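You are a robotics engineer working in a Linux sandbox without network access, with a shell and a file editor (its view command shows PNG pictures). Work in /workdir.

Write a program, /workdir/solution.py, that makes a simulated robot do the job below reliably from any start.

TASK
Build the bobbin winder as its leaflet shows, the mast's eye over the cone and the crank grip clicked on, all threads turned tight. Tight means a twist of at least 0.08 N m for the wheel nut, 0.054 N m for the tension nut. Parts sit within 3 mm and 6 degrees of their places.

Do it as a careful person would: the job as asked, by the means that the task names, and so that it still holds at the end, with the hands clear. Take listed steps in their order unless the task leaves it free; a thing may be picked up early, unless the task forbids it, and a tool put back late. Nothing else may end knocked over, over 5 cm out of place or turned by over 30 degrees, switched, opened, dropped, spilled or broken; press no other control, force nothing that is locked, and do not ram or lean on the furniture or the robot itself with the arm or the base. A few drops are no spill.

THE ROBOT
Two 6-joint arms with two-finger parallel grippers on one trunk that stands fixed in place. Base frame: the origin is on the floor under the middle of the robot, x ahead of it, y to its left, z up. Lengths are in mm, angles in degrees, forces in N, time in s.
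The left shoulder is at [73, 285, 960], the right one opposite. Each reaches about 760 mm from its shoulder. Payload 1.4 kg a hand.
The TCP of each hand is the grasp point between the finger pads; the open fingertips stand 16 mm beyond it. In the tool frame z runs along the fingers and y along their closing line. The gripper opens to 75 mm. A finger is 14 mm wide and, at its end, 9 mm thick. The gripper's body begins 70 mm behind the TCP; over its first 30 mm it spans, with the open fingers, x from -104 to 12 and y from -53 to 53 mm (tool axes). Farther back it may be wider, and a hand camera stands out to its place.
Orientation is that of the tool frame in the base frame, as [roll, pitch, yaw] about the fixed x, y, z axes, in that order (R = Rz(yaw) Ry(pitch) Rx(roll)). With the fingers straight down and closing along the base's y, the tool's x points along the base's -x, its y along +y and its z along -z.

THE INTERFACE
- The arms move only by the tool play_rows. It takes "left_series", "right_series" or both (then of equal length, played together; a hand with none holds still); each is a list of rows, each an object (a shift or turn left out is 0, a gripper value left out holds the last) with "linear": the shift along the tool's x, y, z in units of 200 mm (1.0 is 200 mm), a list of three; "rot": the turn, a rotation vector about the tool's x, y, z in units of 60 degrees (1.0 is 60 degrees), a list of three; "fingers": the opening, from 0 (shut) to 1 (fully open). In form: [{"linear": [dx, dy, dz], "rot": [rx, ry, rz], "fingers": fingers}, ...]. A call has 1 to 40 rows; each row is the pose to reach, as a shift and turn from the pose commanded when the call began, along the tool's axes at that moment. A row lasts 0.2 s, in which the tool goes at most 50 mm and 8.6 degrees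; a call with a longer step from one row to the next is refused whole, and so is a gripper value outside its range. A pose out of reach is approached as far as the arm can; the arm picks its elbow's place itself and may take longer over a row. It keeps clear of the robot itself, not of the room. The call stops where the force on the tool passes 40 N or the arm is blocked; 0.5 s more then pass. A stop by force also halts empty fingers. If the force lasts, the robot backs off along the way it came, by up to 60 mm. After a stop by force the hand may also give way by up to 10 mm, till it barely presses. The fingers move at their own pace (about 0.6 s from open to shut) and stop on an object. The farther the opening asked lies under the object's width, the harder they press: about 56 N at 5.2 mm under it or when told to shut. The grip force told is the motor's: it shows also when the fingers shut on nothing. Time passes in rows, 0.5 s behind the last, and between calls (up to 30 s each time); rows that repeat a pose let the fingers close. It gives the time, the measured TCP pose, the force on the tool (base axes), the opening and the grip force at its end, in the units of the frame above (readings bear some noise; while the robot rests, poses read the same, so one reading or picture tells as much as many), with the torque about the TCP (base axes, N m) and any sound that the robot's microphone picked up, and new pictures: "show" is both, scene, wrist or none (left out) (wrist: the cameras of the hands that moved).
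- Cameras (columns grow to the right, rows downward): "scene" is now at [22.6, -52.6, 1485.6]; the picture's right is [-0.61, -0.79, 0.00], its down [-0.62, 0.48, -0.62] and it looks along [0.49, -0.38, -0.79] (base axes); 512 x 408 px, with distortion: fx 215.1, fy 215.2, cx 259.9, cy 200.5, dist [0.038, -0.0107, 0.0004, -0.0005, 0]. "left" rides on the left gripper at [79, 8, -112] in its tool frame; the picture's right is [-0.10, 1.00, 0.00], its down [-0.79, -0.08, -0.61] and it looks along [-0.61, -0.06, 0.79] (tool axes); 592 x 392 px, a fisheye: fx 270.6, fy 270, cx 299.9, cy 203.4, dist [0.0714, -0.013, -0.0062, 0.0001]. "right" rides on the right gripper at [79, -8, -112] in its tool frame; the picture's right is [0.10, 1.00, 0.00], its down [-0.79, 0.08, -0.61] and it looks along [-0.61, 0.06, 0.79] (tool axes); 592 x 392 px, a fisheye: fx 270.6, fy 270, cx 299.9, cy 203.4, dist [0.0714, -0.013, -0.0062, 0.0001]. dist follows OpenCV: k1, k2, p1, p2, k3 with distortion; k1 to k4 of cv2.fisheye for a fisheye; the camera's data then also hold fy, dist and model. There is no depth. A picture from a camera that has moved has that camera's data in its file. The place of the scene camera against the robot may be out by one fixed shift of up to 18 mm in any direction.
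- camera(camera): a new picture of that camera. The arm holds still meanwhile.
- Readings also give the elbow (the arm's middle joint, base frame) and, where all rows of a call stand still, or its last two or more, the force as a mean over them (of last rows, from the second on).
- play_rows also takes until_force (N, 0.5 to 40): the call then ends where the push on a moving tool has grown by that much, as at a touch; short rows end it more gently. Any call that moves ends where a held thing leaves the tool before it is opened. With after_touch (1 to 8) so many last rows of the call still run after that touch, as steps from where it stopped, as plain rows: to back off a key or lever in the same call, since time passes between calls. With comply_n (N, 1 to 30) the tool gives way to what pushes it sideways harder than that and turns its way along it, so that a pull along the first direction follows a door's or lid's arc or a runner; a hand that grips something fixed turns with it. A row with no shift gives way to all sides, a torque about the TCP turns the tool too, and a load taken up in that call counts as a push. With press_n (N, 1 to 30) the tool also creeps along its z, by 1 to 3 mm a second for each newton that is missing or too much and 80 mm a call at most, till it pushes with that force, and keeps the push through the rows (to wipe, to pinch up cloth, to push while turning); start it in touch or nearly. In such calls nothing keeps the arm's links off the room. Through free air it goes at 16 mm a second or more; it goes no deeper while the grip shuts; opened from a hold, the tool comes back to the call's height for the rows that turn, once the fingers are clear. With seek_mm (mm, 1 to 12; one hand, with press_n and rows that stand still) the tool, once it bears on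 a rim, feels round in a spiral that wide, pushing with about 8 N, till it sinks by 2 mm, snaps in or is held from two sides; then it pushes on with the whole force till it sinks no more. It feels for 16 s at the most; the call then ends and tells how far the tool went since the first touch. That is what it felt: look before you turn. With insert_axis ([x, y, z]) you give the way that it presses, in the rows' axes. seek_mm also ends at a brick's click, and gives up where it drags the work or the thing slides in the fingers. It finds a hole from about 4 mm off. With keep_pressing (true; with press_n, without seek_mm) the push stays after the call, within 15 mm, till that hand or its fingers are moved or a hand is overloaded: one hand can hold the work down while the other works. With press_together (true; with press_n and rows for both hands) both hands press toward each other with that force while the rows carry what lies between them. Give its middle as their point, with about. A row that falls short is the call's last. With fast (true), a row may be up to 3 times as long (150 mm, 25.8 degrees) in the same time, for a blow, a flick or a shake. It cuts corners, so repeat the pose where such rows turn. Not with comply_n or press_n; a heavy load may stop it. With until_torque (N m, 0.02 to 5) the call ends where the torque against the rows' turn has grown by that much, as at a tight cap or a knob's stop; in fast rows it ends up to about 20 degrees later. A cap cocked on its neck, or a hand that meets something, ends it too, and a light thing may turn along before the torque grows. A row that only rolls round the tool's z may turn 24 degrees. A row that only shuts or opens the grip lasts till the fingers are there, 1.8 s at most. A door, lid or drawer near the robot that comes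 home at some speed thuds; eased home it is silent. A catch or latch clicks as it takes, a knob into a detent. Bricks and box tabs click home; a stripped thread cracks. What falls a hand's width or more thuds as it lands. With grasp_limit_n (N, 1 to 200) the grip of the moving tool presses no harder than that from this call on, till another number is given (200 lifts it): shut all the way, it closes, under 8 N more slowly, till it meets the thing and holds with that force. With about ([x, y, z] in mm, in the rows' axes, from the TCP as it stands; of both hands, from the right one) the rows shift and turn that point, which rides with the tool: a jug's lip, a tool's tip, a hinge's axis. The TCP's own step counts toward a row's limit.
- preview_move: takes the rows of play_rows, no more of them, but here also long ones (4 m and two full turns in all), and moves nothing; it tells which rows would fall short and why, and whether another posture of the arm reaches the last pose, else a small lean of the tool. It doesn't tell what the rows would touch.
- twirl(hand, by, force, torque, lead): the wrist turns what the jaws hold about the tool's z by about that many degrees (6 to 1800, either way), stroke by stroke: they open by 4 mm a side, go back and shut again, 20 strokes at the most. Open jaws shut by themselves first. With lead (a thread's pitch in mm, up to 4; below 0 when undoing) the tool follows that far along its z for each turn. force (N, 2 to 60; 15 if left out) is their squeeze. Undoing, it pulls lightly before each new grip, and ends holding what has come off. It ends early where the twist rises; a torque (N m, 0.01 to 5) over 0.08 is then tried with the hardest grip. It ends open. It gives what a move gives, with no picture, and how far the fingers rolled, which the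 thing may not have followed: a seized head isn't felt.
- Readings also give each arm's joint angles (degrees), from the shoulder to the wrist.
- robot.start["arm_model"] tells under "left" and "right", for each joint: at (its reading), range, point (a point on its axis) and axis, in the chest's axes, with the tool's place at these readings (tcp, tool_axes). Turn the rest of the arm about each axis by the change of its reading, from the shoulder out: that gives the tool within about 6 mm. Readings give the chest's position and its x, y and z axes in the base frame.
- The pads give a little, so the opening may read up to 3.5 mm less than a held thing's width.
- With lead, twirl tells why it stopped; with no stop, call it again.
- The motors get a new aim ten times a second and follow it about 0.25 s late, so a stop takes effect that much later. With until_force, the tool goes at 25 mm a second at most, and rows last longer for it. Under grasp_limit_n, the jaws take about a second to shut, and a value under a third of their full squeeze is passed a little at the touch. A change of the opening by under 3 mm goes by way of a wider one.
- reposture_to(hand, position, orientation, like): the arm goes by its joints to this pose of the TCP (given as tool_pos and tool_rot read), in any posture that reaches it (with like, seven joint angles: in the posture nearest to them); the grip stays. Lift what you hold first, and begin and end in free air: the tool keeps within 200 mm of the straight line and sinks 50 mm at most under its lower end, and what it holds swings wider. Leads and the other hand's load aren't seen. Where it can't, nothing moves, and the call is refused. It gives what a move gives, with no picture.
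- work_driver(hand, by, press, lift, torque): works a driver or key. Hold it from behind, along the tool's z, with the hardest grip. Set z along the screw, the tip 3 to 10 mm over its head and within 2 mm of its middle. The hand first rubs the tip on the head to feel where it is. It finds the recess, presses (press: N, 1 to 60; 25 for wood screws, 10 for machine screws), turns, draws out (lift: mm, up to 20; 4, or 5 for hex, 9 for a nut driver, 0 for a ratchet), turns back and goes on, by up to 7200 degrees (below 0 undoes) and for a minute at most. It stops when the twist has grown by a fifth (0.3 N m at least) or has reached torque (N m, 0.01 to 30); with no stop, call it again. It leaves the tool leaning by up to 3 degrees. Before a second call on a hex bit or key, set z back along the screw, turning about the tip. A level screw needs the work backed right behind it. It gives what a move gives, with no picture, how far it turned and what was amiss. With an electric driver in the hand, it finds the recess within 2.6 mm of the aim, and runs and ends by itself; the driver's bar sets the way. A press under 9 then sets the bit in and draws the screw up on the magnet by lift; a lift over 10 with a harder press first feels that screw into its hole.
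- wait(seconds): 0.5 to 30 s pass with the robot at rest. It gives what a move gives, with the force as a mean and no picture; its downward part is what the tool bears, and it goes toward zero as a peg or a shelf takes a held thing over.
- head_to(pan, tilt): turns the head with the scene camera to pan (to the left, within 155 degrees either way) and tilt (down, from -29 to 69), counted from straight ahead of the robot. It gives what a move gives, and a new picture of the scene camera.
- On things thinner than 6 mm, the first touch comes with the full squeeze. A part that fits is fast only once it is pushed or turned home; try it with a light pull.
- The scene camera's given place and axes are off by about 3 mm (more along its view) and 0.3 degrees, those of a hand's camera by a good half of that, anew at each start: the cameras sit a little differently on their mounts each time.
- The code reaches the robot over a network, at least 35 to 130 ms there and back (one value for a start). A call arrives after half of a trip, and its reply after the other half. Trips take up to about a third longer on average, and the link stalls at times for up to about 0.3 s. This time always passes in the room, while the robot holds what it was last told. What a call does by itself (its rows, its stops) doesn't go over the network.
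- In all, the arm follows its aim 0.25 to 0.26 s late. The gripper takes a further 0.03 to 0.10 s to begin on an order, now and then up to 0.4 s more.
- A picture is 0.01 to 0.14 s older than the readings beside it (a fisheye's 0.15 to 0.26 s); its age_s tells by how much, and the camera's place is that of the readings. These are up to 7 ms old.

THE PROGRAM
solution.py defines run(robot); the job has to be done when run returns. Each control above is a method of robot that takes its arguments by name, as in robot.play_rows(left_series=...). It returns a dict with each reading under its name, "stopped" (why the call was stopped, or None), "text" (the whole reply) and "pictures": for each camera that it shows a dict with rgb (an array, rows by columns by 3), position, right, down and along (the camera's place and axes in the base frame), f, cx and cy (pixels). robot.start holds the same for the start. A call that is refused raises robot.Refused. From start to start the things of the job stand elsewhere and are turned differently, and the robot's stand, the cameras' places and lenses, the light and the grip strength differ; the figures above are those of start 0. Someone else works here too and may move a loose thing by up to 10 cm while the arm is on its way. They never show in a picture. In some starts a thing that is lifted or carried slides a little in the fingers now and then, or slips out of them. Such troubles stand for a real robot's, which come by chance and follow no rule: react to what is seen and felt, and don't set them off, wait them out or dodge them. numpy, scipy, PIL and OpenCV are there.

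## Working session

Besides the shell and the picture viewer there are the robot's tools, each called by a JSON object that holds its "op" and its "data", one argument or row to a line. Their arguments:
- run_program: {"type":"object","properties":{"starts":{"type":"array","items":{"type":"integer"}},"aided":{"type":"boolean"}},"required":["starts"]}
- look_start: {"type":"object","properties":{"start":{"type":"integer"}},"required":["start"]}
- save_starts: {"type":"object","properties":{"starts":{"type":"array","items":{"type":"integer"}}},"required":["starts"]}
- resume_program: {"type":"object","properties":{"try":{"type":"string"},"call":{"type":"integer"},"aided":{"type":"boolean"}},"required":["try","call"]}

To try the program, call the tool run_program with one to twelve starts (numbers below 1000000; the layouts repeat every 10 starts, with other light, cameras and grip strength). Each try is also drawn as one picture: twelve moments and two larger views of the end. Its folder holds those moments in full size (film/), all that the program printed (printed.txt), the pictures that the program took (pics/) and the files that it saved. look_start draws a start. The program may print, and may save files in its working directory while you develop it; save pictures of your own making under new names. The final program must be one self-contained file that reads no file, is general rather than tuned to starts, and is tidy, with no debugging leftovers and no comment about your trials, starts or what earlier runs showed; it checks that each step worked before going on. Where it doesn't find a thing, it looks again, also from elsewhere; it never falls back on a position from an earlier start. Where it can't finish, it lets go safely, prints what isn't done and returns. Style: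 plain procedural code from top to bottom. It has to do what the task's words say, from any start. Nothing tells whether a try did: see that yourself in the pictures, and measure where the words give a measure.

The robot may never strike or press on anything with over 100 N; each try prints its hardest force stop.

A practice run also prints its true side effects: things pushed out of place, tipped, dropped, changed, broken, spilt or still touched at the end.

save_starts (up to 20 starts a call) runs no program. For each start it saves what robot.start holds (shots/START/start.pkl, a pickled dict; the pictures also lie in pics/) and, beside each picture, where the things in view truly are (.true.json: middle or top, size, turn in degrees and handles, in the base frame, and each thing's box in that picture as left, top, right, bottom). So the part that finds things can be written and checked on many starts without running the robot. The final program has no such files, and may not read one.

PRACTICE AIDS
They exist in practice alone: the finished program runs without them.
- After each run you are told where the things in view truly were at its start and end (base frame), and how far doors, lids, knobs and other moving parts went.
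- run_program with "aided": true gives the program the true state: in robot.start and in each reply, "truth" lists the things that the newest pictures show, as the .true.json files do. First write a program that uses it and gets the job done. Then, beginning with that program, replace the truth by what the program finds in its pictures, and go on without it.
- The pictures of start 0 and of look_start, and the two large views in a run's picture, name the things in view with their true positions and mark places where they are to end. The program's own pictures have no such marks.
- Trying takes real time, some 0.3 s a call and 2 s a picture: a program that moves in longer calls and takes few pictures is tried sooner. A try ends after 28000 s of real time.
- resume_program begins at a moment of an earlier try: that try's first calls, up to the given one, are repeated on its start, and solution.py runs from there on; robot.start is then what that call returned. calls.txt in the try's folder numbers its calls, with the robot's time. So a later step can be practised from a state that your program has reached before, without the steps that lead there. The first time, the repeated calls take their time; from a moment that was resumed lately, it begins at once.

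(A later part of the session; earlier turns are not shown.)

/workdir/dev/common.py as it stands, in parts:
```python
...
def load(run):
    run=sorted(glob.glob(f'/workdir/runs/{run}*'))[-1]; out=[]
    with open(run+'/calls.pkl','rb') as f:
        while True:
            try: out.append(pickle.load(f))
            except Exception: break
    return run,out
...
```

```bash
cd /workdir && cat src/f_find.py src/g_handle.py
```

```text
# ------------------------------------------------------------------ finding the parts

def on_bench(points, margin=0.0):
    """Which points lie over the part of the bench where the winder's parts can be."""
    x, y = np.moveaxis(apply(inv(job.bench), points)[..., :2], -1, 0)
    return (x > -430 + margin) & (x < 200) & (y > margin - job.wall) & (y < 160 - margin) & (
        apply(inv(job.leaflet), points)[..., 0] < 200 * (y < (inv(job.bench) @ job.leaflet)[1, 3] - LEAFLET_WIDTH / 2) - margin)


def tints(view):
    """For each pixel, how much lighter, redder and yellower than the table it is."""
    if not hasattr(view, "tints"):
        r, g, b = np.moveaxis(np.log(view.rgb.astype(np.float32) + 10), 2, 0)
        image = np.dstack([(r + g + b) / 3, r - g, g - b])
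        uv = np.stack(np.meshgrid(np.arange(4, image.shape[1], 8.0), np.arange(4, image.shape[0], 8.0)), -1)
        table = shown(view, uv) & on_bench(at_height(view, uv, TABLE), 15).reshape(uv.shape[:2])
        cells = sample(image, uv)
        usual = np.median(cells[table if table.sum() > 20 else shown(view, uv)], 0)
        plain = (table & np.all(abs(cells - usual) < (0.35, 0.06, 0.06), -1)).astype(np.float32)
        light = cv2.GaussianBlur(plain * (cells[..., 0] - usual[0]), (0, 0), 4) / (cv2.GaussianBlur(plain, (0, 0), 4) + 0.02)
        view.tints = image - usual
        view.tints[..., 0] -= cv2.resize(light, image.shape[1::-1])
    return view.tints


def silhouette(view, shape, T, cover):
    """Pixels that a shape at T covers, and the solids in cover leave open."""
    corners = pixels(view, np.vstack([apply(s.T, np.array([(x, y, z) for x in (-1, 1) for y in (-1, 1) for z in s.z[[0, -1]]])
                                            * np.r_[s.half + s.r.max(), 1]) for s in placed(shape, T)]))
    low, high = corners.min(0), corners.max(0)
    step = max(np.sqrt(np.prod(high - low) / 500), 0.7)
    uv = np.stack(np.meshgrid(np.arange(low[0], high[0], step), np.arange(low[1], high[1], step)), -1).reshape(-1, 2)
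    uv = uv[shown(view, uv)] if len(uv) else uv
    if len(uv) < 10:
        return uv[:0]
    eye, along = view.T[:3, 3], rays(view, uv)
    covered = np.any([hides(s, eye + 1000 * along, eye) for s in placed(shape, T)], 0)
    for s in cover:
        covered &= ~hides(s, eye + (norm(T[:3, 3] - eye) - 12) * along, eye)
    return uv[covered]


def likeness(tint, kind):
    """How well pixels match the colour of this kind of thing, from 0 to 1."""
    light, red, yellow = LOOKS[kind]
    hue = np.exp(-0.5 * ((tint[..., 1] - red) ** 2 + (tint[..., 2] - yellow) ** 2) / (0.05 + 0.22 * np.hypot(red, yellow)) ** 2)
    return hue * np.clip(tint[..., 0] / light, 0, 1) if light else hue


def sharpness(view, points):
    """How well a picture shows these points; zero where it doesn't."""
    eye = view.T[:3, 3]
    over_trunk = eye[0] + (points[..., 0] - eye[0]) * (eye[2] - 855) / (eye[2] - points[..., 2]) < 172
    return shown(view, pixels(view, points)) * ~(over_trunk & (eye[2] > 855)) * (200 / norm(points - eye, axis=-1)) ** 3


def best_views(views, point, count):
    rated = sorted(((sharpness(view, point + [(0, 0, 0), (12, 0, 0), (-12, 0, 0), (0, 12, 0), (0, -12, 0)]).min(), i)
                    for i, view in enumerate(views)), reverse=True)
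    return [views[i] for rate, i in rated[:count] if rate > 0.15 * rated[0][0]]


def sight(view, thing, search=0.0):
    """Fits a thing in a picture; a good fit corrects its pose and narrows the doubt about it."""
    blur = np.diag(np.repeat([0.3, 0.5 + norm(thing.T[:3, 3] - view.T[:3, 3]) / 200], 3) ** 2)
    found = fit(view, thing.shape, thing.T, thing.doubt + blur, search, others(thing, thing.T[:3, 3]))
    covered = silhouette(view, thing.shape, found.T, others(thing, thing.T[:3, 3]))
    found.colour = likeness(sample(tints(view), covered), thing.kind).mean() if len(covered) else 0.0
    found.good = found.score > 0.42 and found.colour > 0.15
    if found.good:
        weight = found.info - found.info @ np.linalg.solve(found.info + inv(blur), found.info)
        thing.T = thing.T @ motion(thing.doubt @ np.linalg.solve(thing.doubt + blur, step_of(inv(thing.T) @ found.T)))
        thing.doubt = inv(inv(thing.doubt) + weight)
    return found


CELL = 2.0
BENCH_GRID = np.stack(np.meshgrid(np.arange(-450, 200, CELL), np.arange(-640, 180, CELL), [0], indexing="ij"), -1)[:, :, 0]


def bench_map(views, kind, height):
    """Points of the bench at this height, and how much all pictures together show this kind's colour there."""
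    points = apply(job.bench, BENCH_GRID + height * UP)
    total, weights = np.zeros(points.shape[:2]), np.full(points.shape[:2], 0.01)
    for view in views:
        if height not in view.maps:
            view.maps[height] = pixels(view, points).astype(np.float32), sharpness(view, points).astype(np.float16)
        uv, weight = view.maps[height]
        total += weight * cv2.remap(likeness(tints(view), kind).astype(np.float32), uv, None, cv2.INTER_LINEAR)
        weights += weight
    return points, (total / weights).astype(np.float32)


def patches(views, kind, height, half, radius, count, taken):
    """Level poses, best first, of patches of this kind's colour that have the form of a rounded slab."""
    points, like = bench_map(views, kind, height)
    side = np.arange(-int((max(half) + radius + 14) / CELL), int((max(half) + radius + 14) / CELL) + 1) * CELL
    cells, yaws, scores = np.stack(np.meshgrid(side, side, indexing="ij"), -1), np.arange(0, 180, min(180, 330 / (max(half) + 1e-9))), []
    for yaw in yaws:
        out = norm(np.maximum(abs(cells @ turn("z", yaw)[:2, :2]) - half, 0), axis=-1) - radius
        inside, around = out < 0, (out > 4) & (out < 12)
        scores.append(cv2.filter2D(like, -1, (inside / inside.sum() - 1.3 * around / around.sum()).astype(np.float32)))
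    best, found = np.max(scores, 0) * on_bench(points) * np.exp(-(np.maximum(BENCH_GRID[..., 1] - 20, 0) / 70) ** 2), []
    for thing in taken:
        s = placed(thing.shape, thing.T)[0]
        best[norm(np.maximum(abs(apply(inv(s.T), points))[..., :2] - s.half, 0), axis=-1) < s.r.max() + 3] = 0
    while len(found) < count and best.max() > 0.04:
        i, j = np.unravel_index(np.argmax(best), best.shape)
        yaw = heading(job.bench[:3, 0]) + yaws[np.argmax([score[i, j] for score in scores])]
        found.append((best[i, j], shift(*points[i, j, :2], TABLE) @ turn("z", yaw)))
        best[norm(points - points[i, j], axis=-1) < radius + max(half) + 10] = 0
    return found


def try_pose(views, thing, T, doubt, search=7.0):
    """How well a thing at about T explains its best pictures; it is left at the fitted pose."""
    thing.T, thing.doubt = T, np.diag(np.square(doubt, dtype=float))
    middle = apply(T, (0, 0, thing.shape[0].z[-1] / 2))
    fits = [sight(view, thing, search) for view in best_views(views, middle, 3)]
    return sum(found.score + 0.25 * found.colour for found in fits) / (len(fits) + 0.1)


def upright(thing):
    return thing.T is not None and lean(thing.T) < 20


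def find_upright(views, thing, foot=0.0):
    """Rated guesses about a thing that stands this high over the table."""
    body = thing.shape[0]
    height = 6 * round(min(foot + 0.6 * body.z[-1], 24) / 6)
    taken = [t for t in job.things if t is not thing and upright(t) and not (foot and t.kind == "board")
             and not (thing.kind == "board" and t.kind in ("washer", "disc"))]
    found, guesses = patches(views, thing.kind, height, body.half, body.r.max(), 7, taken), []
    for strength, T in found:
        if strength > 0.3 * found[0][0]:
            doubt = (0.3, 0.3, 3 if body.half.any() else 0.3, 7, 7, 0.3)
            rating = try_pose(views, thing, shift(0, 0, foot) @ T, doubt, 20 if thing.kind == "cone" else 7)
            guesses.append((rating + 0.25 * strength, thing.T, thing.doubt))
    return guesses


def ridge(views, starts, ends, radius):
    """How clearly the pictures show a thin bar between each start and end."""
    total = 0
    for view in views:
        points = starts[..., None, :] + np.linspace(0.1, 0.9, 14)[:, None] * (ends - starts)[..., None, :]
        across = unit(np.cross((ends - starts)[..., None, :], points - view.T[:3, 3]))
        uv = pixels(view, points)
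        step = pixels(view, points + across) - uv
        reach = radius + 2 / norm(step, axis=-1, keepdims=True)
        middle, left, right = (sample(tints(view), uv + side * reach * step) for side in (0, 1, -1))
        contrast = np.minimum(norm(middle - left, axis=-1), norm(middle - right, axis=-1)) - 2 * abs(middle[..., 1:]).max(-1) * 0.2
        total = total + (np.clip(contrast, 0, 0.3) * shown(view, uv)).mean(-1)
    return total / max(len(views), 1) / 0.3


def find_mast(views, mast):
    """Rated guesses about the lying mast: first its black foot, then its stem, then its arm."""
    guesses, taken = [], [t for t in job.things if t is not mast and upright(t) and t.kind not in ("block", "rod")]
    for strength, foot in patches(views, "tyre", 6, np.array([16.0, 0.0]), 4.5, 5, taken):
        yaw, rise, side = (a.ravel() for a in np.meshgrid(np.r_[-13:14, 167:194], np.arange(-2, 13, 2.0), (-2, 0, 2)))
        poses = foot @ turn("z", yaw) @ shift(0, side, 5) @ turn("y", 90 - rise) @ shift(0, 0, -MAST_FOOT / 2)
        near = best_views(views, foot[:3, 3], 4)
        stems = ridge(near, apply(poses, [(0, 0, MAST_FOOT)])[:, 0], apply(poses, [(0, 0, MAST_TOP)])[:, 0], 2.5) - rise / 300
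        if stems.max() > 0.15:
            roll, along = (a.ravel() for a in np.meshgrid(np.arange(0, 360, 4.0), np.arange(-9, 10, 1.5)))
            poses = poses[np.argmax(stems)] @ shift(0, 0, along) @ turn("z", roll)
            bend, eye = np.moveaxis(apply(poses, [(0, 0, MAST_TOP), (*MAST_EYE, MAST_TOP)]), 1, 0)
            arms = ridge(best_views(views, bend.mean(0), 4), bend, eye, 2.5) * (eye[:, 2] > TABLE + 1) - (eye[:, 2] - TABLE) / 500
            rating = try_pose(views, mast, poses[np.argmax(arms)], (2, 2, 5, 3, 3, 4), 0)
            guesses.append((rating + 0.3 * (strength + stems.max() + arms.max()), mast.T, mast.doubt))
    return guesses

# ------------------------------------------------------------------ picking and placing

# For each kind: the width where it is held, the height of the fingers' lowest corner over its foot, the squeeze.
GRIPS = {"washer": (22, -2, 56), "wheel": (26, 13, 56), "wheel nut": (22, 2, 56), "crank grip": (17, 17, 56),
         "spindle": (18, 13, 56), "tyre": (27, 2, 56), "bobbin": (20, 2, 56), "disc": (26, -2, 56),
         "spring": (11, 5, 56), "tension nut": (18, 2, 56), "rod": (6, 55, 56), "seat": (20, 11, 56), "cone": (27, 62, 56)}
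TILTS, TURNS = np.meshgrid(np.arange(0, 61, 5.0), np.arange(-100, 101, 10.0), indexing="ij")


def grasp_at(foot, yaw, tilt, low):
    """The tool pose at which the fingertips straddle an upright part, down to low above its foot."""
    height = low + 7 * (np.cos(np.radians(tilt)) + abs(np.sin(np.radians(tilt))))
    return pose(place=foot + np.multiply.outer(height, UP)) @ pointing(yaw, tilt) @ shift(0, 0, -9)


def rate_grasps(hand, foot, part, opening, rise, slabs):
    """The cost of holding the part at this place for each tilt and turn; also the yaws."""
    yaws = heading(foot - shoulder(hand)) + TURNS
    tools = shift(0, 0, np.array([2, 0.4 * rise, rise])[:, None, None]) @ grasp_at(foot, yaws, TILTS, GRIPS[part.kind][1])
    gaps = gaps_at(hand, tools, opening, slabs).min(0)
    cost = np.sum(np.maximum(12 - gaps, 0) ** 2, -1) / 12 + 1000 * (gaps.min(-1) < 1)
    cost += np.maximum(10 - room_in_joints(hand, joints_for(hand, tools)).min(0), 0) + (TURNS / 35) ** 2
    return cost, yaws


def plan_carry(part, goal, rise):
    """The hand, the tilt and the two yaws with which the part is best taken from where it stands to goal."""
    width, slabs, plans = GRIPS[part.kind][0], obstacles(skip=[part]), []
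    for hand in HANDS:
        take, take_yaws = rate_grasps(hand, part.T[:3, 3], part, width + 14, 45, slabs)
        put, put_yaws = rate_grasps(hand, goal, part, width + 8, rise, slabs)
        costs = take.min(1) + put.min(1) + (TILTS[:, 0] / 18) ** 2
        i = np.argmin(costs)
        plans.append(Record(cost=costs[i], hand=hand, tilt=TILTS[i, 0],
                            take=take_yaws[i, np.argmin(take[i])], put=put_yaws[i, np.argmin(put[i])]))
    return min(plans, key=lambda plan: plan.cost)


def sight_standing(view, part, search):
    """Corrects the place of an upright part; its height is kept."""
    found = fit(view, part.shape, part.T, (0.4, 0.4, 0.4, search, search, 0.3), search, others(part, part.T[:3, 3]))
    part.T = shift(*(found.T - part.T)[:2, 3], 0) @ part.T
    return found


def pick(hand, part, yaw, tilt):
    """Takes an upright part."""
    arm, (width, low, squeeze) = job.arms[hand], GRIPS[part.kind]
    part.T = shift(*part.T[:3, 3]) @ turn("z", yaw)
    travel(hand, shift(0, 0, 45) @ grasp_at(part.T[:3, 3], yaw, tilt, low), 75)
    sight_standing(look(hand), part, 12)
    slide(hand, shift(0, 0, 14) @ grasp_at(part.T[:3, 3], yaw, tilt, low), 12, width + 14)
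    for _ in range(3):
        arrive(hand, grasp_at(part.T[:3, 3], yaw, tilt, low), 1.0, 2)
        sight_standing(look(hand), part, 3)
        if norm((tool(hand) - grasp_at(part.T[:3, 3], yaw, tilt, low))[:3, 3]) < 1.3:
            break
    before = inv(tool(hand)) @ part.T
    grip(hand, 0, squeeze)
    before[1, 3] = 0
    part.in_hand = part.grasped = before
    arm.holds = part
    slide(hand, shift(0, 0, 45) @ tool(hand), 10)


def ray_in(part, hand):
    """The direction from the hand's camera to the held part's foot, in the part's frame."""
    return unit(-(inv(part.grasped) @ mount(hand))[:3, 3])


def sight_held(view, part):
    """Corrects the place of a part in the hand. How far it is from the camera hardly shows, and is kept."""
    ray, spread = ray_in(part, view.hand), np.diag(np.square([0.5, 1.0, 0.5, 1.5, 1.5, 1.5]))
    spread[3:, 3:] -= (1.5 ** 2 - 0.25 ** 2) * np.outer(ray, ray)
    found = fit(view, part.shape, tool(view.hand) @ part.grasped, spread)
    part.in_hand = inv(tool(view.hand)) @ found.T
    return found


def thread_on(hand, part, mouth, yaw, depth, attempts=6):
    """Finds the fit whose mouth is at this place of the base with the held part's foot, and enters by depth."""
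    arm = job.arms[hand]

    def measure(tag):
        view = look(hand)
        place = apply(sight_base(view).T, mouth)
        sight_held(view, part)
        miss = where(part)[:3, 3] - place
        trace(tag, hand, part, mouth, miss)
        return place, miss

    def over(place, height):
        upright = pose(part.grasped[:3, :3], part.in_hand[:3, 3])
        return shift(*place + height * UP) @ turn("z", yaw) @ inv(upright)

    travel(hand, over(apply(job.base.T, mouth), 20))
    place, miss = measure("hover")
    for attempt in range(attempts):
        for _ in range(5):
            arrive(hand, over(place, 3), 0.8, 2)
            place, miss = measure("near")
            if norm(miss[:2]) < 0.7:
                break
        press(hand, shift(0, 0, -miss[2] - depth - 1) @ arm.goal)
        place, miss = measure("down")
        if miss[2] < -0.6 * depth and norm(miss[:2]) < 3:
            return True
        ray = ray_in(part, hand)
        if abs(miss[2]) < 4:
            part.grasped = part.grasped @ shift(*ray * (-miss[2] - 0.3) / ray[2])
            part.in_hand = part.in_hand @ shift(*ray * (-miss[2] - 0.3) / ray[2])
    return False
```

```bash
cd /workdir && for f in build.sh hook.py aid.py put.py exp4.py exp5.py exp6.py common.py data.py findtest.py lg.sh; do echo "## $f"; cat dev/$f; done
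```

```text
## build.sh
#!/bin/sh
# usage: build.sh [experiment file]; "final" leaves the hook out
cd /workdir
if [ "$1" = final ]; then cat src/*.py > solution.py; else cat src/*.py dev/hook.py dev/aid.py $1 > solution.py; fi
python -m py_compile solution.py && wc -l solution.py
## hook.py

# ---- dev only
import pickle as _pk, time as _time, sys as _sys, traceback as _tb, os as _os
np.set_printoptions(precision=2,suppress=True,linewidth=200)
class _Proxy:
    def __init__(s,robot): s.r=robot; s.start=robot.start; s.Refused=robot.Refused; s.n=0; s.f=open('calls.pkl','wb'); s.truth={}; s.note('start',{},robot.start); s.last=robot.start
    def note(s,name,k,r):
        if r.get('truth'): s.newest=r['truth']
        for t in r.get('truth',[]):
            key=t['name']
            if key=='tension disc':
                ds=[k_ for k_ in s.truth if k_.startswith(key)]; near=[k_ for k_ in ds if norm(np.subtract(s.truth[k_]['centre'],t['centre']))<5]
                key=near[0] if near else key+str(len(ds))
            s.truth[key]=t
        rr=dict(r); rr['pictures']={c:{a:b for a,b in p.items() if a!='rgb'} for c,p in r.get('pictures',{}).items()}
        _pk.dump(('call',s.n,name,k,rr),s.f); s.f.flush(); s.last=r if 'clock' in r else s.last
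    def __getattr__(s,name):
        def f(**k):
            s.n+=1; r=getattr(s.r,name)(**k); s.note(name,k,r); return r
        return f
def log(*a):
    t=' '.join(str(round(float(x),2)) if isinstance(x,(float,np.floating)) else str(x) for x in a)
    with open('log.txt','a') as f: f.write(f'[{job.robot.n} {job.robot.last["clock"]:.0f}] {t}\n')
def save(*a): _pk.dump(a,job.robot.f); job.robot.f.flush()
_view_of=view_of
def view_of(picture,hand=None):
    v=_view_of(picture,hand); v.n=job.robot.n; save('view',v.n,{k:x for k,x in vars(v).items() if k not in('rgb','open','slopes','maps','tints')},{h:(a.fault,a.mount) for h,a in job.arms.items()}); return v
_fit=fit
def fit(view,shape,T,spread,search=0.,cover=(),guesses=(np.eye(4),)):
    f=_fit(view,shape,T,spread,search,cover,guesses); name=[k for k,x in SHAPES.items() if x is shape]; f.name=name
    if _sys._getframe(1).f_code.co_name not in _QUIET: save('fit',view.n,name[0] if name else shape,T,f.T,f.score,f.count,view.T,list(cover))
    return f
_QUIET=set()
def checkpoint(tag):
    log('CHECKPOINT',tag); st={k:v for k,v in vars(job).items() if k not in('robot',)}
    _pk.dump((st,job.robot.truth),open(f'ckpt_{job.robot.n}.pkl','wb'))
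def restore(robot,path):
    st,truth=_pk.load(open(path,'rb')); vars(job).clear(); vars(job).update(st); job.robot=robot; robot.truth=truth; robot.n=int(path.split('_')[-1][:-4]); robot.newest=[]
    for t in job.things:
        if t.kind in SHAPES and not getattr(t,'own_shape',False): t.shape=SHAPES[t.kind]
_run=globals().get('run')
def run(robot):
    p=_Proxy(robot); job.robot=p; t0=_time.process_time()
    try: (globals().get('main') or _run)(p)
    except Exception: log(_tb.format_exc()); print(_tb.format_exc()[-400:])
    log('END cpu',_time.process_time()-t0)
def sounds(): return [l for l in job.robot.last['text'].split(chr(10)) if not l.startswith(('left','right','chest','head','clock'))]
def resume(robot,run,n): restore(robot,_glob.glob(f'/workdir/runs/{run}_*/ckpt_{n}.pkl')[0])
import glob as _glob
## aid.py
NAMES={'washer':'thrust washer','wheel':'drive wheel','wheel nut':'wheel nut','crank grip':'crank grip','spindle':'winder spindle','tyre':'rubber tyre','bobbin':'plastic bobbin','disc':'tension disc0','disc2':'tension disc1','spring':'tension spring','tension nut':'tension nut','rod':'cone rod','seat':'cone seat','cone':'winding cone'}
def true_base():
    b=job.robot.truth['winder base']; return shift(*b['centre'][:2],TABLE)@turn('z',b['yaw'])
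def from_truth():
    tr=job.robot.truth; off=job.base.T@inv(true_base()); log('base off',step_of(inv(true_base())@job.base.T))
    job.parts={}
    for k,n in NAMES.items():
        if n in tr: t=tr[n]; job.parts[k]=new_thing(k.rstrip('2'),off@shift(*t['centre'][:2],t['foot_top_z'][0]))
        else: log('no truth for',n)
def true_of(part,near=None):
    n=NAMES.get(part.kind,'thread mast').rstrip('0'); off=true_base()@inv(job.base.T); p=apply(off,where(part)[:3,3])
    ts=[t for t in job.robot.newest if t['name']==n]
    if not ts: return None
    t=min(ts,key=lambda t:norm(np.array(t['centre'])-p)); return np.r_[apply(inv(true_base()),t['centre'])-[0,0,t['size'][2]/2],t['tilt'],t['yaw']]
def trace(tag,hand,part,mouth,miss):
    t=true_of(part); R=job.base.T[:3,:3]
    log(' ',tag,'miss',(miss@R).round(1),'true',None if t is None else (t-np.r_[mouth,0,0]).round(1),'lean',round(lean(where(part)),1),'slip',step_of(inv(part.grasped)@part.in_hand)[3:].round(1),'F',job.arms[hand].force)
## put.py
def put(name,at,top,depth,rest,stop):
    part=job.parts[name]; plan=plan_carry(part,apply(job.base.T,(*at,stop)),top-stop+25); log(name,plan)
    hand=plan.hand; park(other(hand)); arm=job.arms[hand]
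    pick(hand,part,plan.take,plan.tilt); log('width',arm.width,job.robot.last[hand+'_finger_force'])
    if arm.width<4: arm.holds=None; grip(hand,75); return
    ok=thread_on(hand,part,(*at,top),plan.put,depth); log('inserted',ok); print(name,ok,end='; ')
    press(hand,shift(0,0,stop-apply(inv(job.base.T),where(part)[:3,3])[2])@tool(hand),4); v=look(hand); trace('low',hand,part,(*at,rest),where(part)[:3,3]-apply(sight_base(v).T,(*at,rest)))
    relax(hand); grip(hand,GRIPS[part.kind][0]+10); arm.holds=None; part.T=job.base.T@shift(*at,rest)
    slide(hand,shift(0,0,45)@tool(hand),10,None); calibrate(); v=look(hand); b=sight_base(v); f=fit(v,part.shape,b.T@shift(*at,rest),(1,1,1,.5,.5,3)); log('after',f.score,(inv(b.T)@f.T)[:3,3],true_of(part))
    checkpoint(name)
## exp4.py
def put(name,at,top,depth,rest,stop):
    part=job.parts[name]; plan=plan_carry(part,apply(job.base.T,(*at,stop)),top-stop+25); log(name,plan)
    hand=plan.hand; park(other(hand)); arm=job.arms[hand]
    pick(hand,part,plan.take,plan.tilt); log('width',arm.width,job.robot.last[hand+'_finger_force'])
    if arm.width<4: arm.holds=None; grip(hand,75); return
    ok=thread_on(hand,part,(*at,top),plan.put,depth); log('inserted',ok); print(name,ok,end='; ')
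    press(hand,shift(0,0,stop-apply(inv(job.base.T),where(part)[:3,3])[2])@tool(hand),4); v=look(hand); trace('low',hand,part,(*at,rest),where(part)[:3,3]-apply(sight_base(v).T,(*at,rest)))
    relax(hand); grip(hand,GRIPS[part.kind][0]+10); arm.holds=None; part.T=job.base.T@shift(*at,rest)
    slide(hand,shift(0,0,45)@tool(hand),10,None); calibrate(); v=look(hand); b=sight_base(v); f=fit(v,part.shape,b.T@shift(*at,rest),(1,1,1,.5,.5,3)); log('after',f.score,(inv(b.T)@f.T)[:3,3],true_of(part))
    checkpoint(name)

def main(robot):
    wake(robot); views=survey_room()
    for h in HANDS: log(h,job.arms[h].fault,sum(s.hand==h and s.site is not None for s in job.sightings),sum(s.hand==h and s.site is None for s in job.sightings))
    from_truth(); checkpoint('survey')
    put('washer',AXLE,AXLE_TOP,9,20,24); put('wheel',AXLE,AXLE_TOP,9,25,24)
    part=job.parts['wheel nut']; hand='right'; arm=job.arms[hand]
    pick(hand,part,heading(part.T[:3,3]-shoulder(hand))+40,0); log('width',arm.width); checkpoint('nut picked')
    yaw=heading(job.base.T[:3,3]-shoulder(hand))+70
    thread_on(hand,part,(*AXLE,AXLE_TOP),yaw,4,1); checkpoint('nut on')
    C=shift(*where(part)[:3,3])
    def tr(tag):
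        v=look(hand); b=sight_base(v); sight_held(v,part); trace(tag,hand,part,(*AXLE,AXLE_TOP),where(part)[:3,3]-apply(b.T,(*AXLE,AXLE_TOP))); log('     M',job.robot.last[hand+'_moment'],[l for l in job.robot.last['text'].split(chr(10)) if 'sound' in l or 'heard' in l])
    for i in range(6):
        for k in range(3): press(hand,C@turn('z',-8)@inv(C)@arm.goal,30)
        tr('turn')
    checkpoint('turned'); press(hand,shift(0,0,10)@arm.goal); tr('pull')
## exp5.py

def main(robot):
    resume(robot,'012',147)
    part=job.parts['wheel nut']; hand='right'; arm=job.arms[hand]
    relax(hand); grip(hand,30); arm.holds=None; part.T=job.base.T@shift(*AXLE,56.3)
    yaw0=heading(job.base.T[:3,3]-shoulder(hand))
    def tr(tag):
        v=look(hand); log(tag,true_of(part),'M',job.robot.last[hand+'_moment'],'F',arm.force,job.robot.last[hand+'_finger_force'],'lag',(joints_for(hand,arm.aim,AS_READ)-arm.q-arm.lead).round(1),sounds())
    for force in (12,12,12,12,12,12,12,12,12,12,20,30,45,56):
        slide(hand,grasp_at(part.T[:3,3],yaw0+80,0,2.5),40); arrive(hand,grasp_at(part.T[:3,3],yaw0+80,0,2.5),1.,2,4)
        grip(hand,0,force); C=shift(*part.T[:3,3])
        for k in range(4):
            G=arm.goal; true=joints_for(hand,C@turn('z',-np.arange(1,9)*5.)@inv(C)@G); aims=true-bend(hand,true-bend(hand,true))+arm.lead; arm.goal=tool_at(hand,true[-1]); play(hand,[*aims,aims[-1],aims[-1]])
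            if k%2: tr(force)
            elif sounds(): log(sounds())
        relax(hand); grip(hand,30); t=true_of(part); part.T=job.base.T@shift(*AXLE,t[2])
## exp6.py

def main(robot):
    wake(robot); views=survey_room()
    for v in views[-6:]: sight_base(v,20)
    calibrate(); save('scan',[v.n for v in views],job.bench,job.leaflet,job.wall,job.base.T,{h:a.fault for h,a in job.arms.items()})
    for h in HANDS: log(h,job.arms[h].fault,sum(s.hand==h and s.site is not None for s in job.sightings))
    from_truth(); off=job.base.T@inv(true_base()); m=robot.truth['thread mast']; c=apply(off,m['centre'])
    job.room.append((solid([(95,0),(95,50)],at=shift(*c[:2],TABLE)),0)); checkpoint('survey')
    todo=[(k,p.T[:3,3]+[0,0,p.shape[0].z[-1]/2],190+(k=='cone')*40+(k=='rod')*40,[p]) for k,p in job.parts.items()]+[('mast',c,240,[])]
    todo.sort(key=lambda t:-(inv(job.bench)@np.r_[t[1],1])[1])
    for k,c,d,skip in todo:
        before=[]
        for i in range(3 if k=='mast' else 2):
            try: v=look_at(c,d,before=before,skip=skip)
            except Trouble as e: log(k,e); continue
            before.append(v); save('close',k,v.n)
    save('truth',robot.truth,off)
## common.py
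import sys,glob,pickle,time,os
for f in sorted(glob.glob('/workdir/src/*.py')): exec(compile(open(f).read(),f,'exec'),globals())
np.set_printoptions(precision=2,suppress=True,linewidth=200)
def canvas(view,sc=2,g=.7):
    im=cv2.resize(view.rgb[...,::-1],None,fx=sc,fy=sc,interpolation=cv2.INTER_CUBIC); return (255*(im/255.)**g).astype(np.uint8)
def dots(im,uv,sc,col=(0,255,0),r=12):
    for p in np.reshape(uv,(-1,2)):
        if abs(p).max()<2000: cv2.circle(im,tuple(np.round(((p+.5)*sc-.5)*16).astype(int)),r,col,-1,cv2.LINE_AA,4)
def draw(im,view,shape,T,sc,col=(0,255,0),cover=(),r=12): dots(im,visible_edges(view,shape,T,cover)[1],sc,col,r)
def sheet(ims,cols,name='/workdir/out/a.png'):
    H=max(i.shape[0] for i in ims);W=max(i.shape[1] for i in ims)
    ims=[np.pad(i,((0,H-i.shape[0]),(0,W-i.shape[1]),(0,0))) for i in ims]
    while len(ims)%cols: ims.append(ims[0]*0)
    cv2.imwrite(name,np.vstack([np.hstack(ims[i:i+cols]) for i in range(0,len(ims),cols)]))
def label(im,t,at=(3,14),col=(0,255,255)):
    im=np.ascontiguousarray(im); cv2.putText(im,str(t),tuple(map(int,at)),0,.45,col,1,cv2.LINE_AA); return im
def load(run):
    run=sorted(glob.glob(f'/workdir/runs/{run}*'))[-1]; out=[]
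    with open(run+'/calls.pkl','rb') as f:
        while True:
            try: out.append(pickle.load(f))
            except Exception: break
    return run,out
def get_view(run,L,n,hand=None):
    v=[e for e in L if e[0]=='view' and e[1]==n and (hand is None or e[2]['hand']==hand)][-1]; d=v[2]; cam=d['hand'] or 'scene'
    ns=[e[1] for e in L if e[0]=='call' and cam in e[4]['pictures']]; fs=sorted(glob.glob(f'{run}/pics/*_{cam}.png'),key=lambda f:int(os.path.basename(f).split('_')[0]))
    pic=dict([e for e in L if e[0]=='call' and e[1]==n][0][4]['pictures'][cam]); pic['rgb']=cv2.imread(fs[ns.index(n)-len(ns)])[...,::-1].copy()
    job.arms={h:Record(fault=f if len(f)==14 else np.r_[f+np.r_[0,-1.7,1.5,-1.4,np.zeros(8)],0,0],mount=m,q=d.get('q'),play=d.get('play'),width=d.get('width'),holds=None) for h,(f,m) in v[3].items()}
    view=view_of(pic,d['hand']); view.n=n; return view
def reading(r,h): return pose(Rotation.from_euler('xyz',r[h+'_tool_rot'],degrees=True).as_matrix(),r[h+'_tool_pos'])
def crop(v,shape,T,p,half=13,size=220,raw=False,cover=(),more=()):
    c=pixels(v,apply(T,p)); d=norm(apply(T,p)-v.T[:3,3]); hp=half*270/d; sc=size/2/hp
    M=np.array([[sc,0,size/2-sc*c[0]],[0,sc,size/2-sc*c[1]]]); im=cv2.warpAffine(v.rgb[...,::-1],M,(size,size),flags=cv2.INTER_CUBIC).astype(float)
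    lo,hi=np.percentile(im,[1,98]); im=(255*np.clip((im-lo*.6)/(hi-lo*.6+1),0,1)**.8).astype(np.uint8)
    if not raw:
        for (sh,TT,cv),col in zip([(shape,T,cover)]+list(more),[(0,0,255),(0,255,0),(255,255,0),(255,0,255)]*9):
            for u in visible_edges(v,sh,TT,cv)[1]:
                if abs(M@np.r_[u,1]).max()<2000: cv2.circle(im,tuple(np.round((M@np.r_[u,1])*16).astype(int)),13,col,-1,cv2.LINE_AA,4)
    return im[::-1,::-1].copy()
def dimfit(make,P,free,items,spread,iters=4,prior=1.5):
    """items: records with view,T,cover. Gauss-Newton on the shape's numbers with poses free."""
    from scipy.spatial import cKDTree
    P=dict(P); P0=dict(P)
    for it in range(iters):
        H=np.eye(len(free))/prior**2; g=np.array([(P0[k]-P[k])/prior**2 for k in free]); sc=[]
        for m in items:
            v=m.view; T0=getattr(m,'T0',m.T); f=fit_edges(v,lambda at:visible_edges(v,make(P),at,m.cover),m.T,spread,(3,2,2),T0); m.T=f.T; m.score=f.score; sc.append(f.score)
            E,uv,nn=visible_edges(v,make(P),m.T,m.cover)
            if len(E)<10: continue
            reach=3 if it<iters-2 else 2
            off,con=nearest_edges(v.rgb.astype(np.float32),uv,nn,reach); w=np.clip(con/.06,0,1)**2/(1+(off/(.3*reach+.2))**2)**2*E[:,9]
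            moved=project(v,apply(inv(v.T)@m.T,E[:,:3]+.05*np.eye(3)[:,None])); sl=np.sum((moved-uv)*nn,-1).T/.05
            Jp=np.column_stack([np.radians(np.cross(E[:,:3],sl)),sl]); Jd=[]
            for k in free:
                E2=outline(v,make({**P,k:P[k]+.05}),m.T); d,i=cKDTree(np.c_[E2[:,:3],E2[:,6:9]*2]).query(np.c_[E[:,:3],E[:,6:9]*2]); dd=E2[i,:3]-E[:,:3]; dd-=np.sum(dd*E[:,3:6],1,keepdims=True)*E[:,3:6]
                Jd.append(np.where(norm(dd,axis=1)<.08,np.sum(dd*sl,1)/.05,0))
            Jd=np.array(Jd).T; A=Jp.T@(Jp*w[:,None])+np.diag(1/np.square(spread)); B=Jp.T@(Jd*w[:,None])
            H+=Jd.T@(Jd*w[:,None])-B.T@np.linalg.solve(A,B); g+=Jd.T@(w*off)-B.T@np.linalg.solve(A,Jp.T@(w*off)-step_of(inv(T0)@m.T)/np.square(spread))
        st=np.linalg.solve(H,g)
        for k,s in zip(free,st): P[k]+=float(np.clip(1.3*s,-1,1))
    print('score',np.round(np.mean(sc),3),len(items),{k:(round(P[k],2),round(float(s),2)) for k,s in zip(free,np.sqrt(np.diag(inv(H))))})
    return P
## data.py
exec(open('/workdir/dev/common.py').read())
exec(open('/workdir/dev/aid.py').read().split('\n')[0])
TR=pickle.load(open('/workdir/out/truths.pkl','rb'))
def dataset(s,prefix='014'):
    run,L=load(f'{prefix}_start{s}'); sc=[e for e in L if e[0]=='scan'][0]; D=Record(run=run,L=L,bench=sc[2],leaflet=sc[3],wall=sc[4],base=sc[5],faults=sc[6],k=s%10)
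    def view(n):
        v=get_view(run,L,n)
        for h in HANDS: job.arms[h].fault=D.faults[h]
        v.T=eye_of(v); return v
    D.view=view; D.scan=sc[1]; D.close=[(e[1],e[2]) for e in L if e[0]=='close']; tr=TR[s%10]; b=tr['winder base']
    D.off=D.base@inv(shift(*b['centre'][:2],TABLE)@turn('z',b['yaw']))
    D.true={k:D.off@shift(*tr[n]['centre'][:2],tr[n]['foot_top_z'][0])@turn('z',tr[n]['yaw']) for k,n in NAMES.items() if n in tr}; D.mast=apply(D.off,tr['thread mast']['centre'])
    return D
## findtest.py
exec(open('/workdir/dev/data.py').read())
ims=[]; found={}
for s in map(int,sys.argv[1:] or range(30,40)):
    t0=time.time(); D=dataset(s); job.bench,job.leaflet,job.wall=D.bench,D.leaflet,600; job.things=[]; job.base=new_thing('base',D.base)
    views=[v for v in map(D.view,D.scan[-6:]+D.scan[:1]+D.scan[6:7]) if not np.isnan(v.T).any()]
    w,d,d2=D.true['washer'],D.true['disc'],D.true['disc2']; D.true['board']=shift(*((w+d+d2)/3)[:2,3],TABLE); D.true['block']=shift(0,0,-6)@D.true['rod']@shift(25,0,0); txt=''
    for kind in ('wheel','cone','seat','washer','disc','disc','board','crank grip','block','bobbin','tension nut','tyre','wheel nut','mast','spindle','spring'):
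        th=new_thing(kind); g=find_mast(views,th) if kind=='mast' else find_upright(views,th,STAND*(kind in('washer','disc')))
        g.sort(key=lambda x:-x[0]); th.T=None
        if not g: txt+=f' {kind}:NONE'; continue
        _,th.T,th.doubt=g[0]
        if kind=='mast':
            err=norm(apply(th.T,(-29,-20.5,79))-D.mast); found[s]=th.T
            for v in best_views(views,D.mast,2): ims.append(label(crop(v,th.shape,th.T,(-20,-15,80),105,300),s))
        else: err=min(norm((T-th.T)[:2,3]) for k,T in D.true.items() if k.rstrip('2')==kind)
        second=g[1][0] if len(g)>1 else 0
        if err>7 or kind=='mast' or (g[0][0]-second<.15 and kind!='disc') or g[0][0]<.75: txt+=f' {kind}:{g[0][0]:.2f}/{second:.2f} e{err:.0f}'
    print(s,f'{time.time()-t0:.0f}s',txt)
sheet(ims,6); pickle.dump(found,open('out/masts.pkl','wb'))
## lg.sh
#!/bin/sh
# lg.sh start [from-line-pattern]
f=$(ls -d /workdir/runs/*_start$1 | tail -1)/log.txt
if [ -n "$2" ]; then sed -n "/$2/,\$p" $f; else cat $f; fi | sed 's/np.float64//g; s/  */ /g; s/\[ /[/g' | cut -c1-${W:-170}
```

View /workdir/start0/pics/000_scene.png

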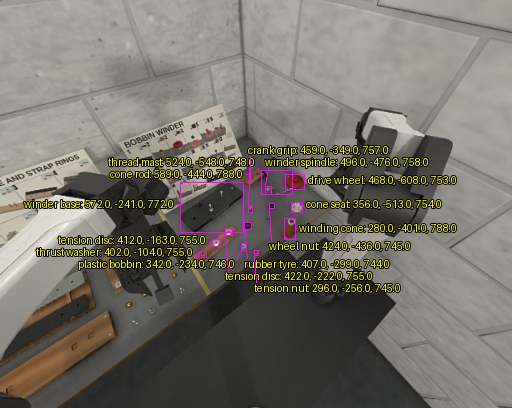

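View /workdir/out/a.png

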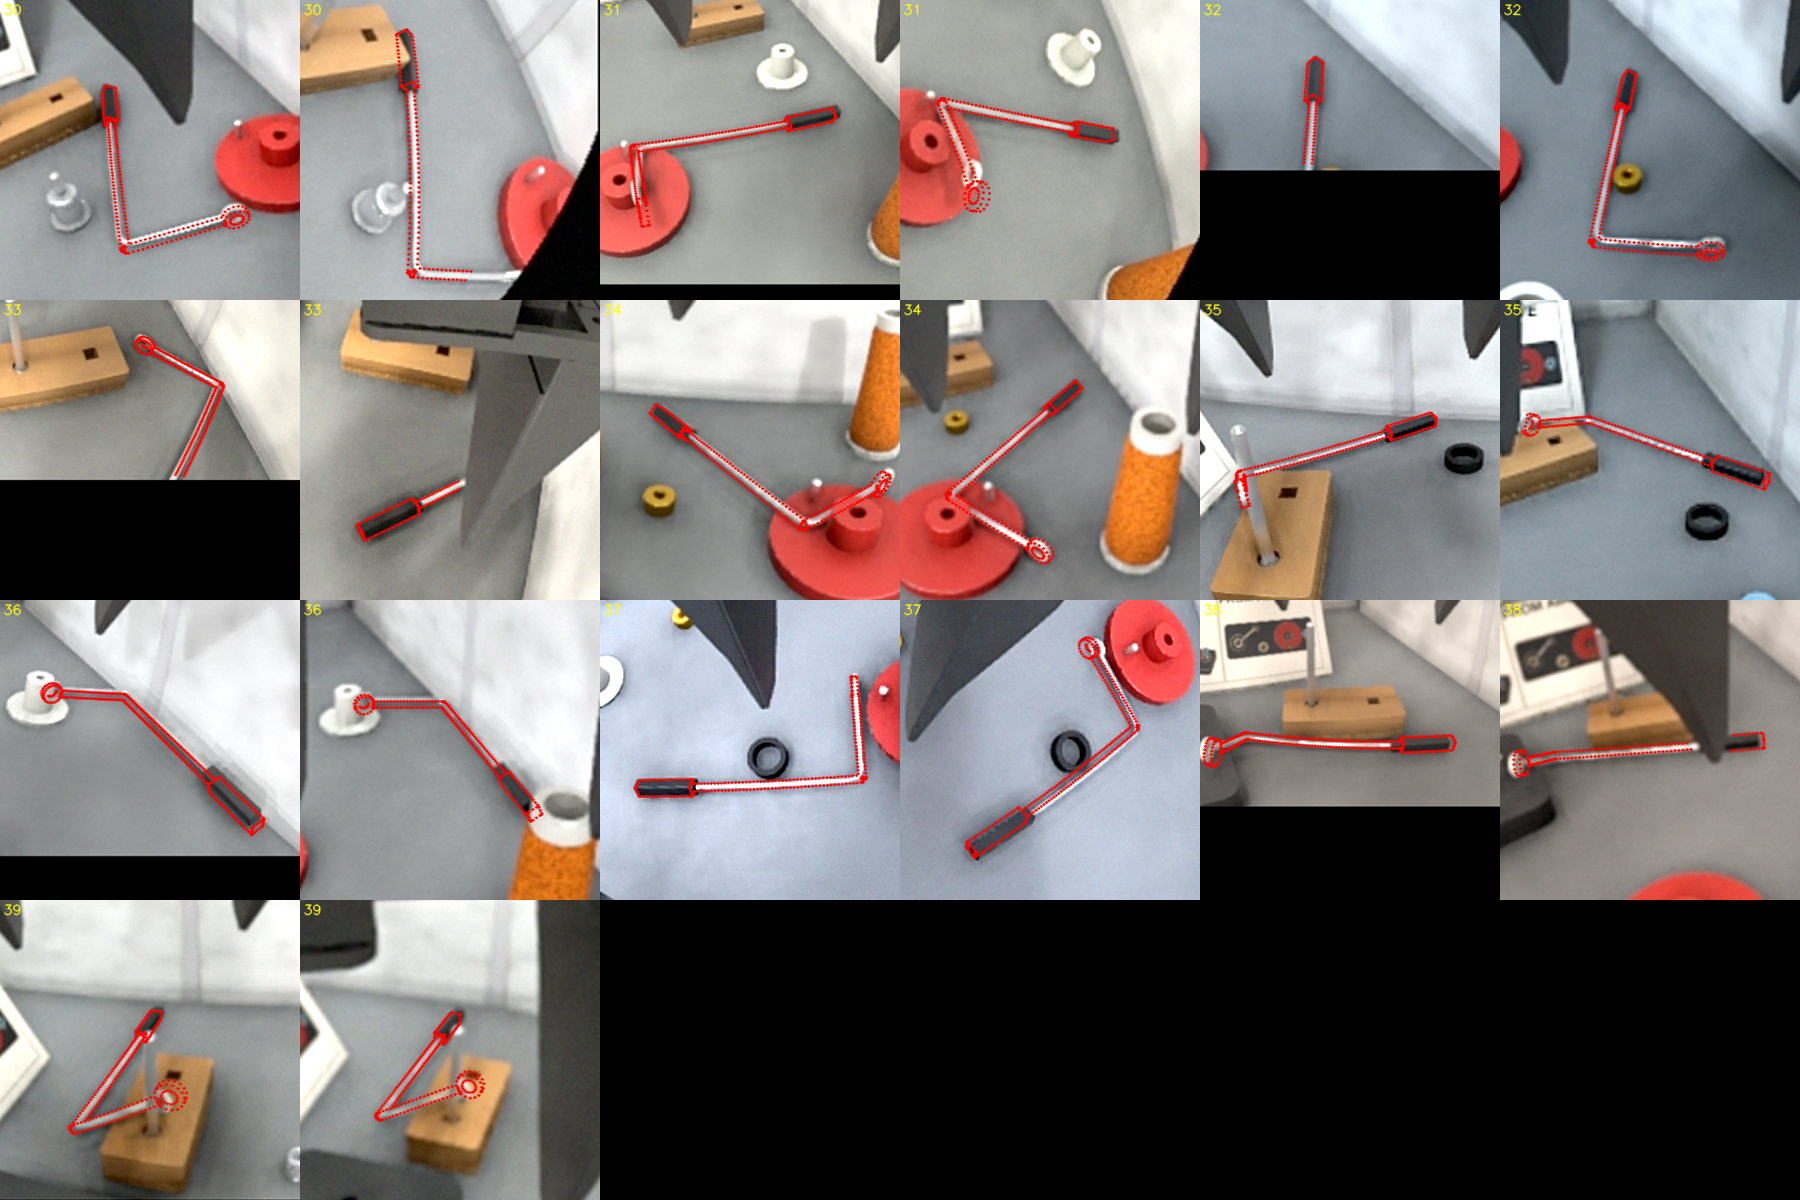

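```bash
cd /workdir && ls runs out shots | head -100; cat start0/pics/000_scene.json | head -c 600; ls shots/0/pics 2>/dev/null; python - <<'E'
import pickle
TR=pickle.load(open('/workdir/out/truths.pkl','rb'))
for k,v in TR[0].items(): print(k,v)
E
```

```text
out:
a.png
b.png
cal1.pkl
cal3.pkl
closeups.pkl
lay0.png
lay1.png
lay2.png
maps.png
masts.pkl
resid.pkl
side.png
top.png
truths.pkl

runs:
002_start1
003_start0
004_start0
005_start0
005_start10
006_start20
006_start21
006_start22
006_start23
006_start24
006_start25
006_start26
006_start27
006_start28
006_start29
007_start3
009_start23
010_start20
010_start23
011_start23
012_start23
013_start23
014_start30
014_start31
014_start32
014_start33
014_start34
014_start35
014_start36
014_start37
014_start38
014_start39

shots:
0
1
2
3
4
5
6
7
8
9
{"position": [22.6, -52.6, 1485.6], "right": [-0.6084, -0.7936, 0.0], "down": [-0.6238, 0.4783, -0.6182], "along": [0.4906, -0.3761, -0.7861], "f": 215.1, "cx": 259.9, "cy": 200.5, "fy": 215.2, "dist": [0.038, -0.0107, 0.0004, -0.0005, 0], "model": "radial", "age_s": 0.099}000_left.json
000_left.png
000_left.true.json
000_right.json
000_right.png
000_right.true.json
000_scene.json
000_scene.png
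000_scene.true.json
winder base {'name': 'winder base', 'centre': [572.0, -241.0, 772.0], 'size': [260.0, 100.0, 64.0], 'yaw': -82.0, 'tilt': 0, 'foot_top_z': [740.0, 804.0]}
thrust washer {'name': 'thrust washer', 'centre': [402.0, -104.0, 755.0], 'size': [22.0, 22.0, 5.0], 'yaw': -80.0, 'tilt': 0, 'foot_top_z': [753.0, 758.0]}
drive wheel {'name': 'drive wheel', 'centre': [468.0, -608.0, 753.0], 'size': [84.0, 84.0, 26.0], 'yaw': 116.0, 'tilt': 0, 'foot_top_z': [740.0, 766.0]}
winder spindle {'name': 'winder spindle', 'centre': [496.0, -476.0, 758.0], 'size': [25.0, 25.0, 37.0], 'yaw': 66.0, 'tilt': 0, 'foot_top_z': [740.0, 777.0]}
rubber tyre {'name': 'rubber tyre', 'centre': [407.0, -299.0, 744.0], 'size': [27.0, 27.0, 9.0], 'yaw': -126.0, 'tilt': 0, 'foot_top_z': [740.0, 749.0]}
plastic bobbin {'name': 'plastic bobbin', 'centre': [342.0, -234.0, 746.0], 'size': [20.0, 20.0, 12.0], 'yaw': -16.0, 'tilt': 0, 'foot_top_z': [740.0, 752.0]}
tension disc0 {'name': 'tension disc', 'centre': [412.0, -163.0, 755.0], 'size': [26.0, 26.0, 5.0], 'yaw': -80.0, 'tilt': 0, 'foot_top_z': [753.0, 758.0]}
tension disc1 {'name': 'tension disc', 'centre': [422.0, -222.0, 755.0], 'size': [26.0, 26.0, 5.0], 'yaw': -80.0, 'tilt': 0, 'foot_top_z': [753.0, 758.0]}
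tension spring {'name': 'tension spring', 'centre': [383.0, -387.0, 748.0], 'size': [12.0, 11.0, 16.0], 'yaw': 47.0, 'tilt': 0, 'foot_top_z': [740.0, 756.0]}
cone rod {'name': 'cone rod', 'centre': [589.0, -444.0, 788.0], 'size': [9.0, 9.0, 85.0], 'yaw': -81.0, 'tilt': 0, 'foot_top_z': [746.0, 831.0]}
cone seat {'name': 'cone seat', 'centre': [356.0, -513.0, 754.0], 'size': [46.0, 46.0, 28.0], 'yaw': 75.0, 'tilt': 0, 'foot_top_z': [740.0, 768.0]}
winding cone {'name': 'winding cone', 'centre': [280.0, -401.0, 788.0], 'size': [40.0, 38.0, 95.0], 'yaw': 39.0, 'tilt': 0, 'foot_top_z': [740.0, 835.0]}
thread mast {'name': 'thread mast', 'centre': [524.0, -548.0, 748.0], 'size': [66.0, 49.0, 158.0], 'yaw': 77.0, 'tilt': 92, 'foot_top_z': [706.0, 789.0]}
wheel nut {'name': 'wheel nut', 'centre': [424.0, -436.0, 745.0], 'size': [22.0, 22.0, 11.0], 'yaw': 25.0, 'tilt': 0, 'foot_top_z': [740.0, 751.0]}
crank grip {'name': 'crank grip', 'centre': [459.0, -349.0, 757.0], 'size': [17.0, 17.0, 34.0], 'yaw': 119.0, 'tilt': 0, 'foot_top_z': [740.0, 774.0]}
tension nut {'name': 'tension nut', 'centre': [296.0, -256.0, 745.0], 'size': [18.0, 18.0, 10.0], 'yaw': -93.0, 'tilt': 0, 'foot_top_z': [740.0, 750.0]}
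```

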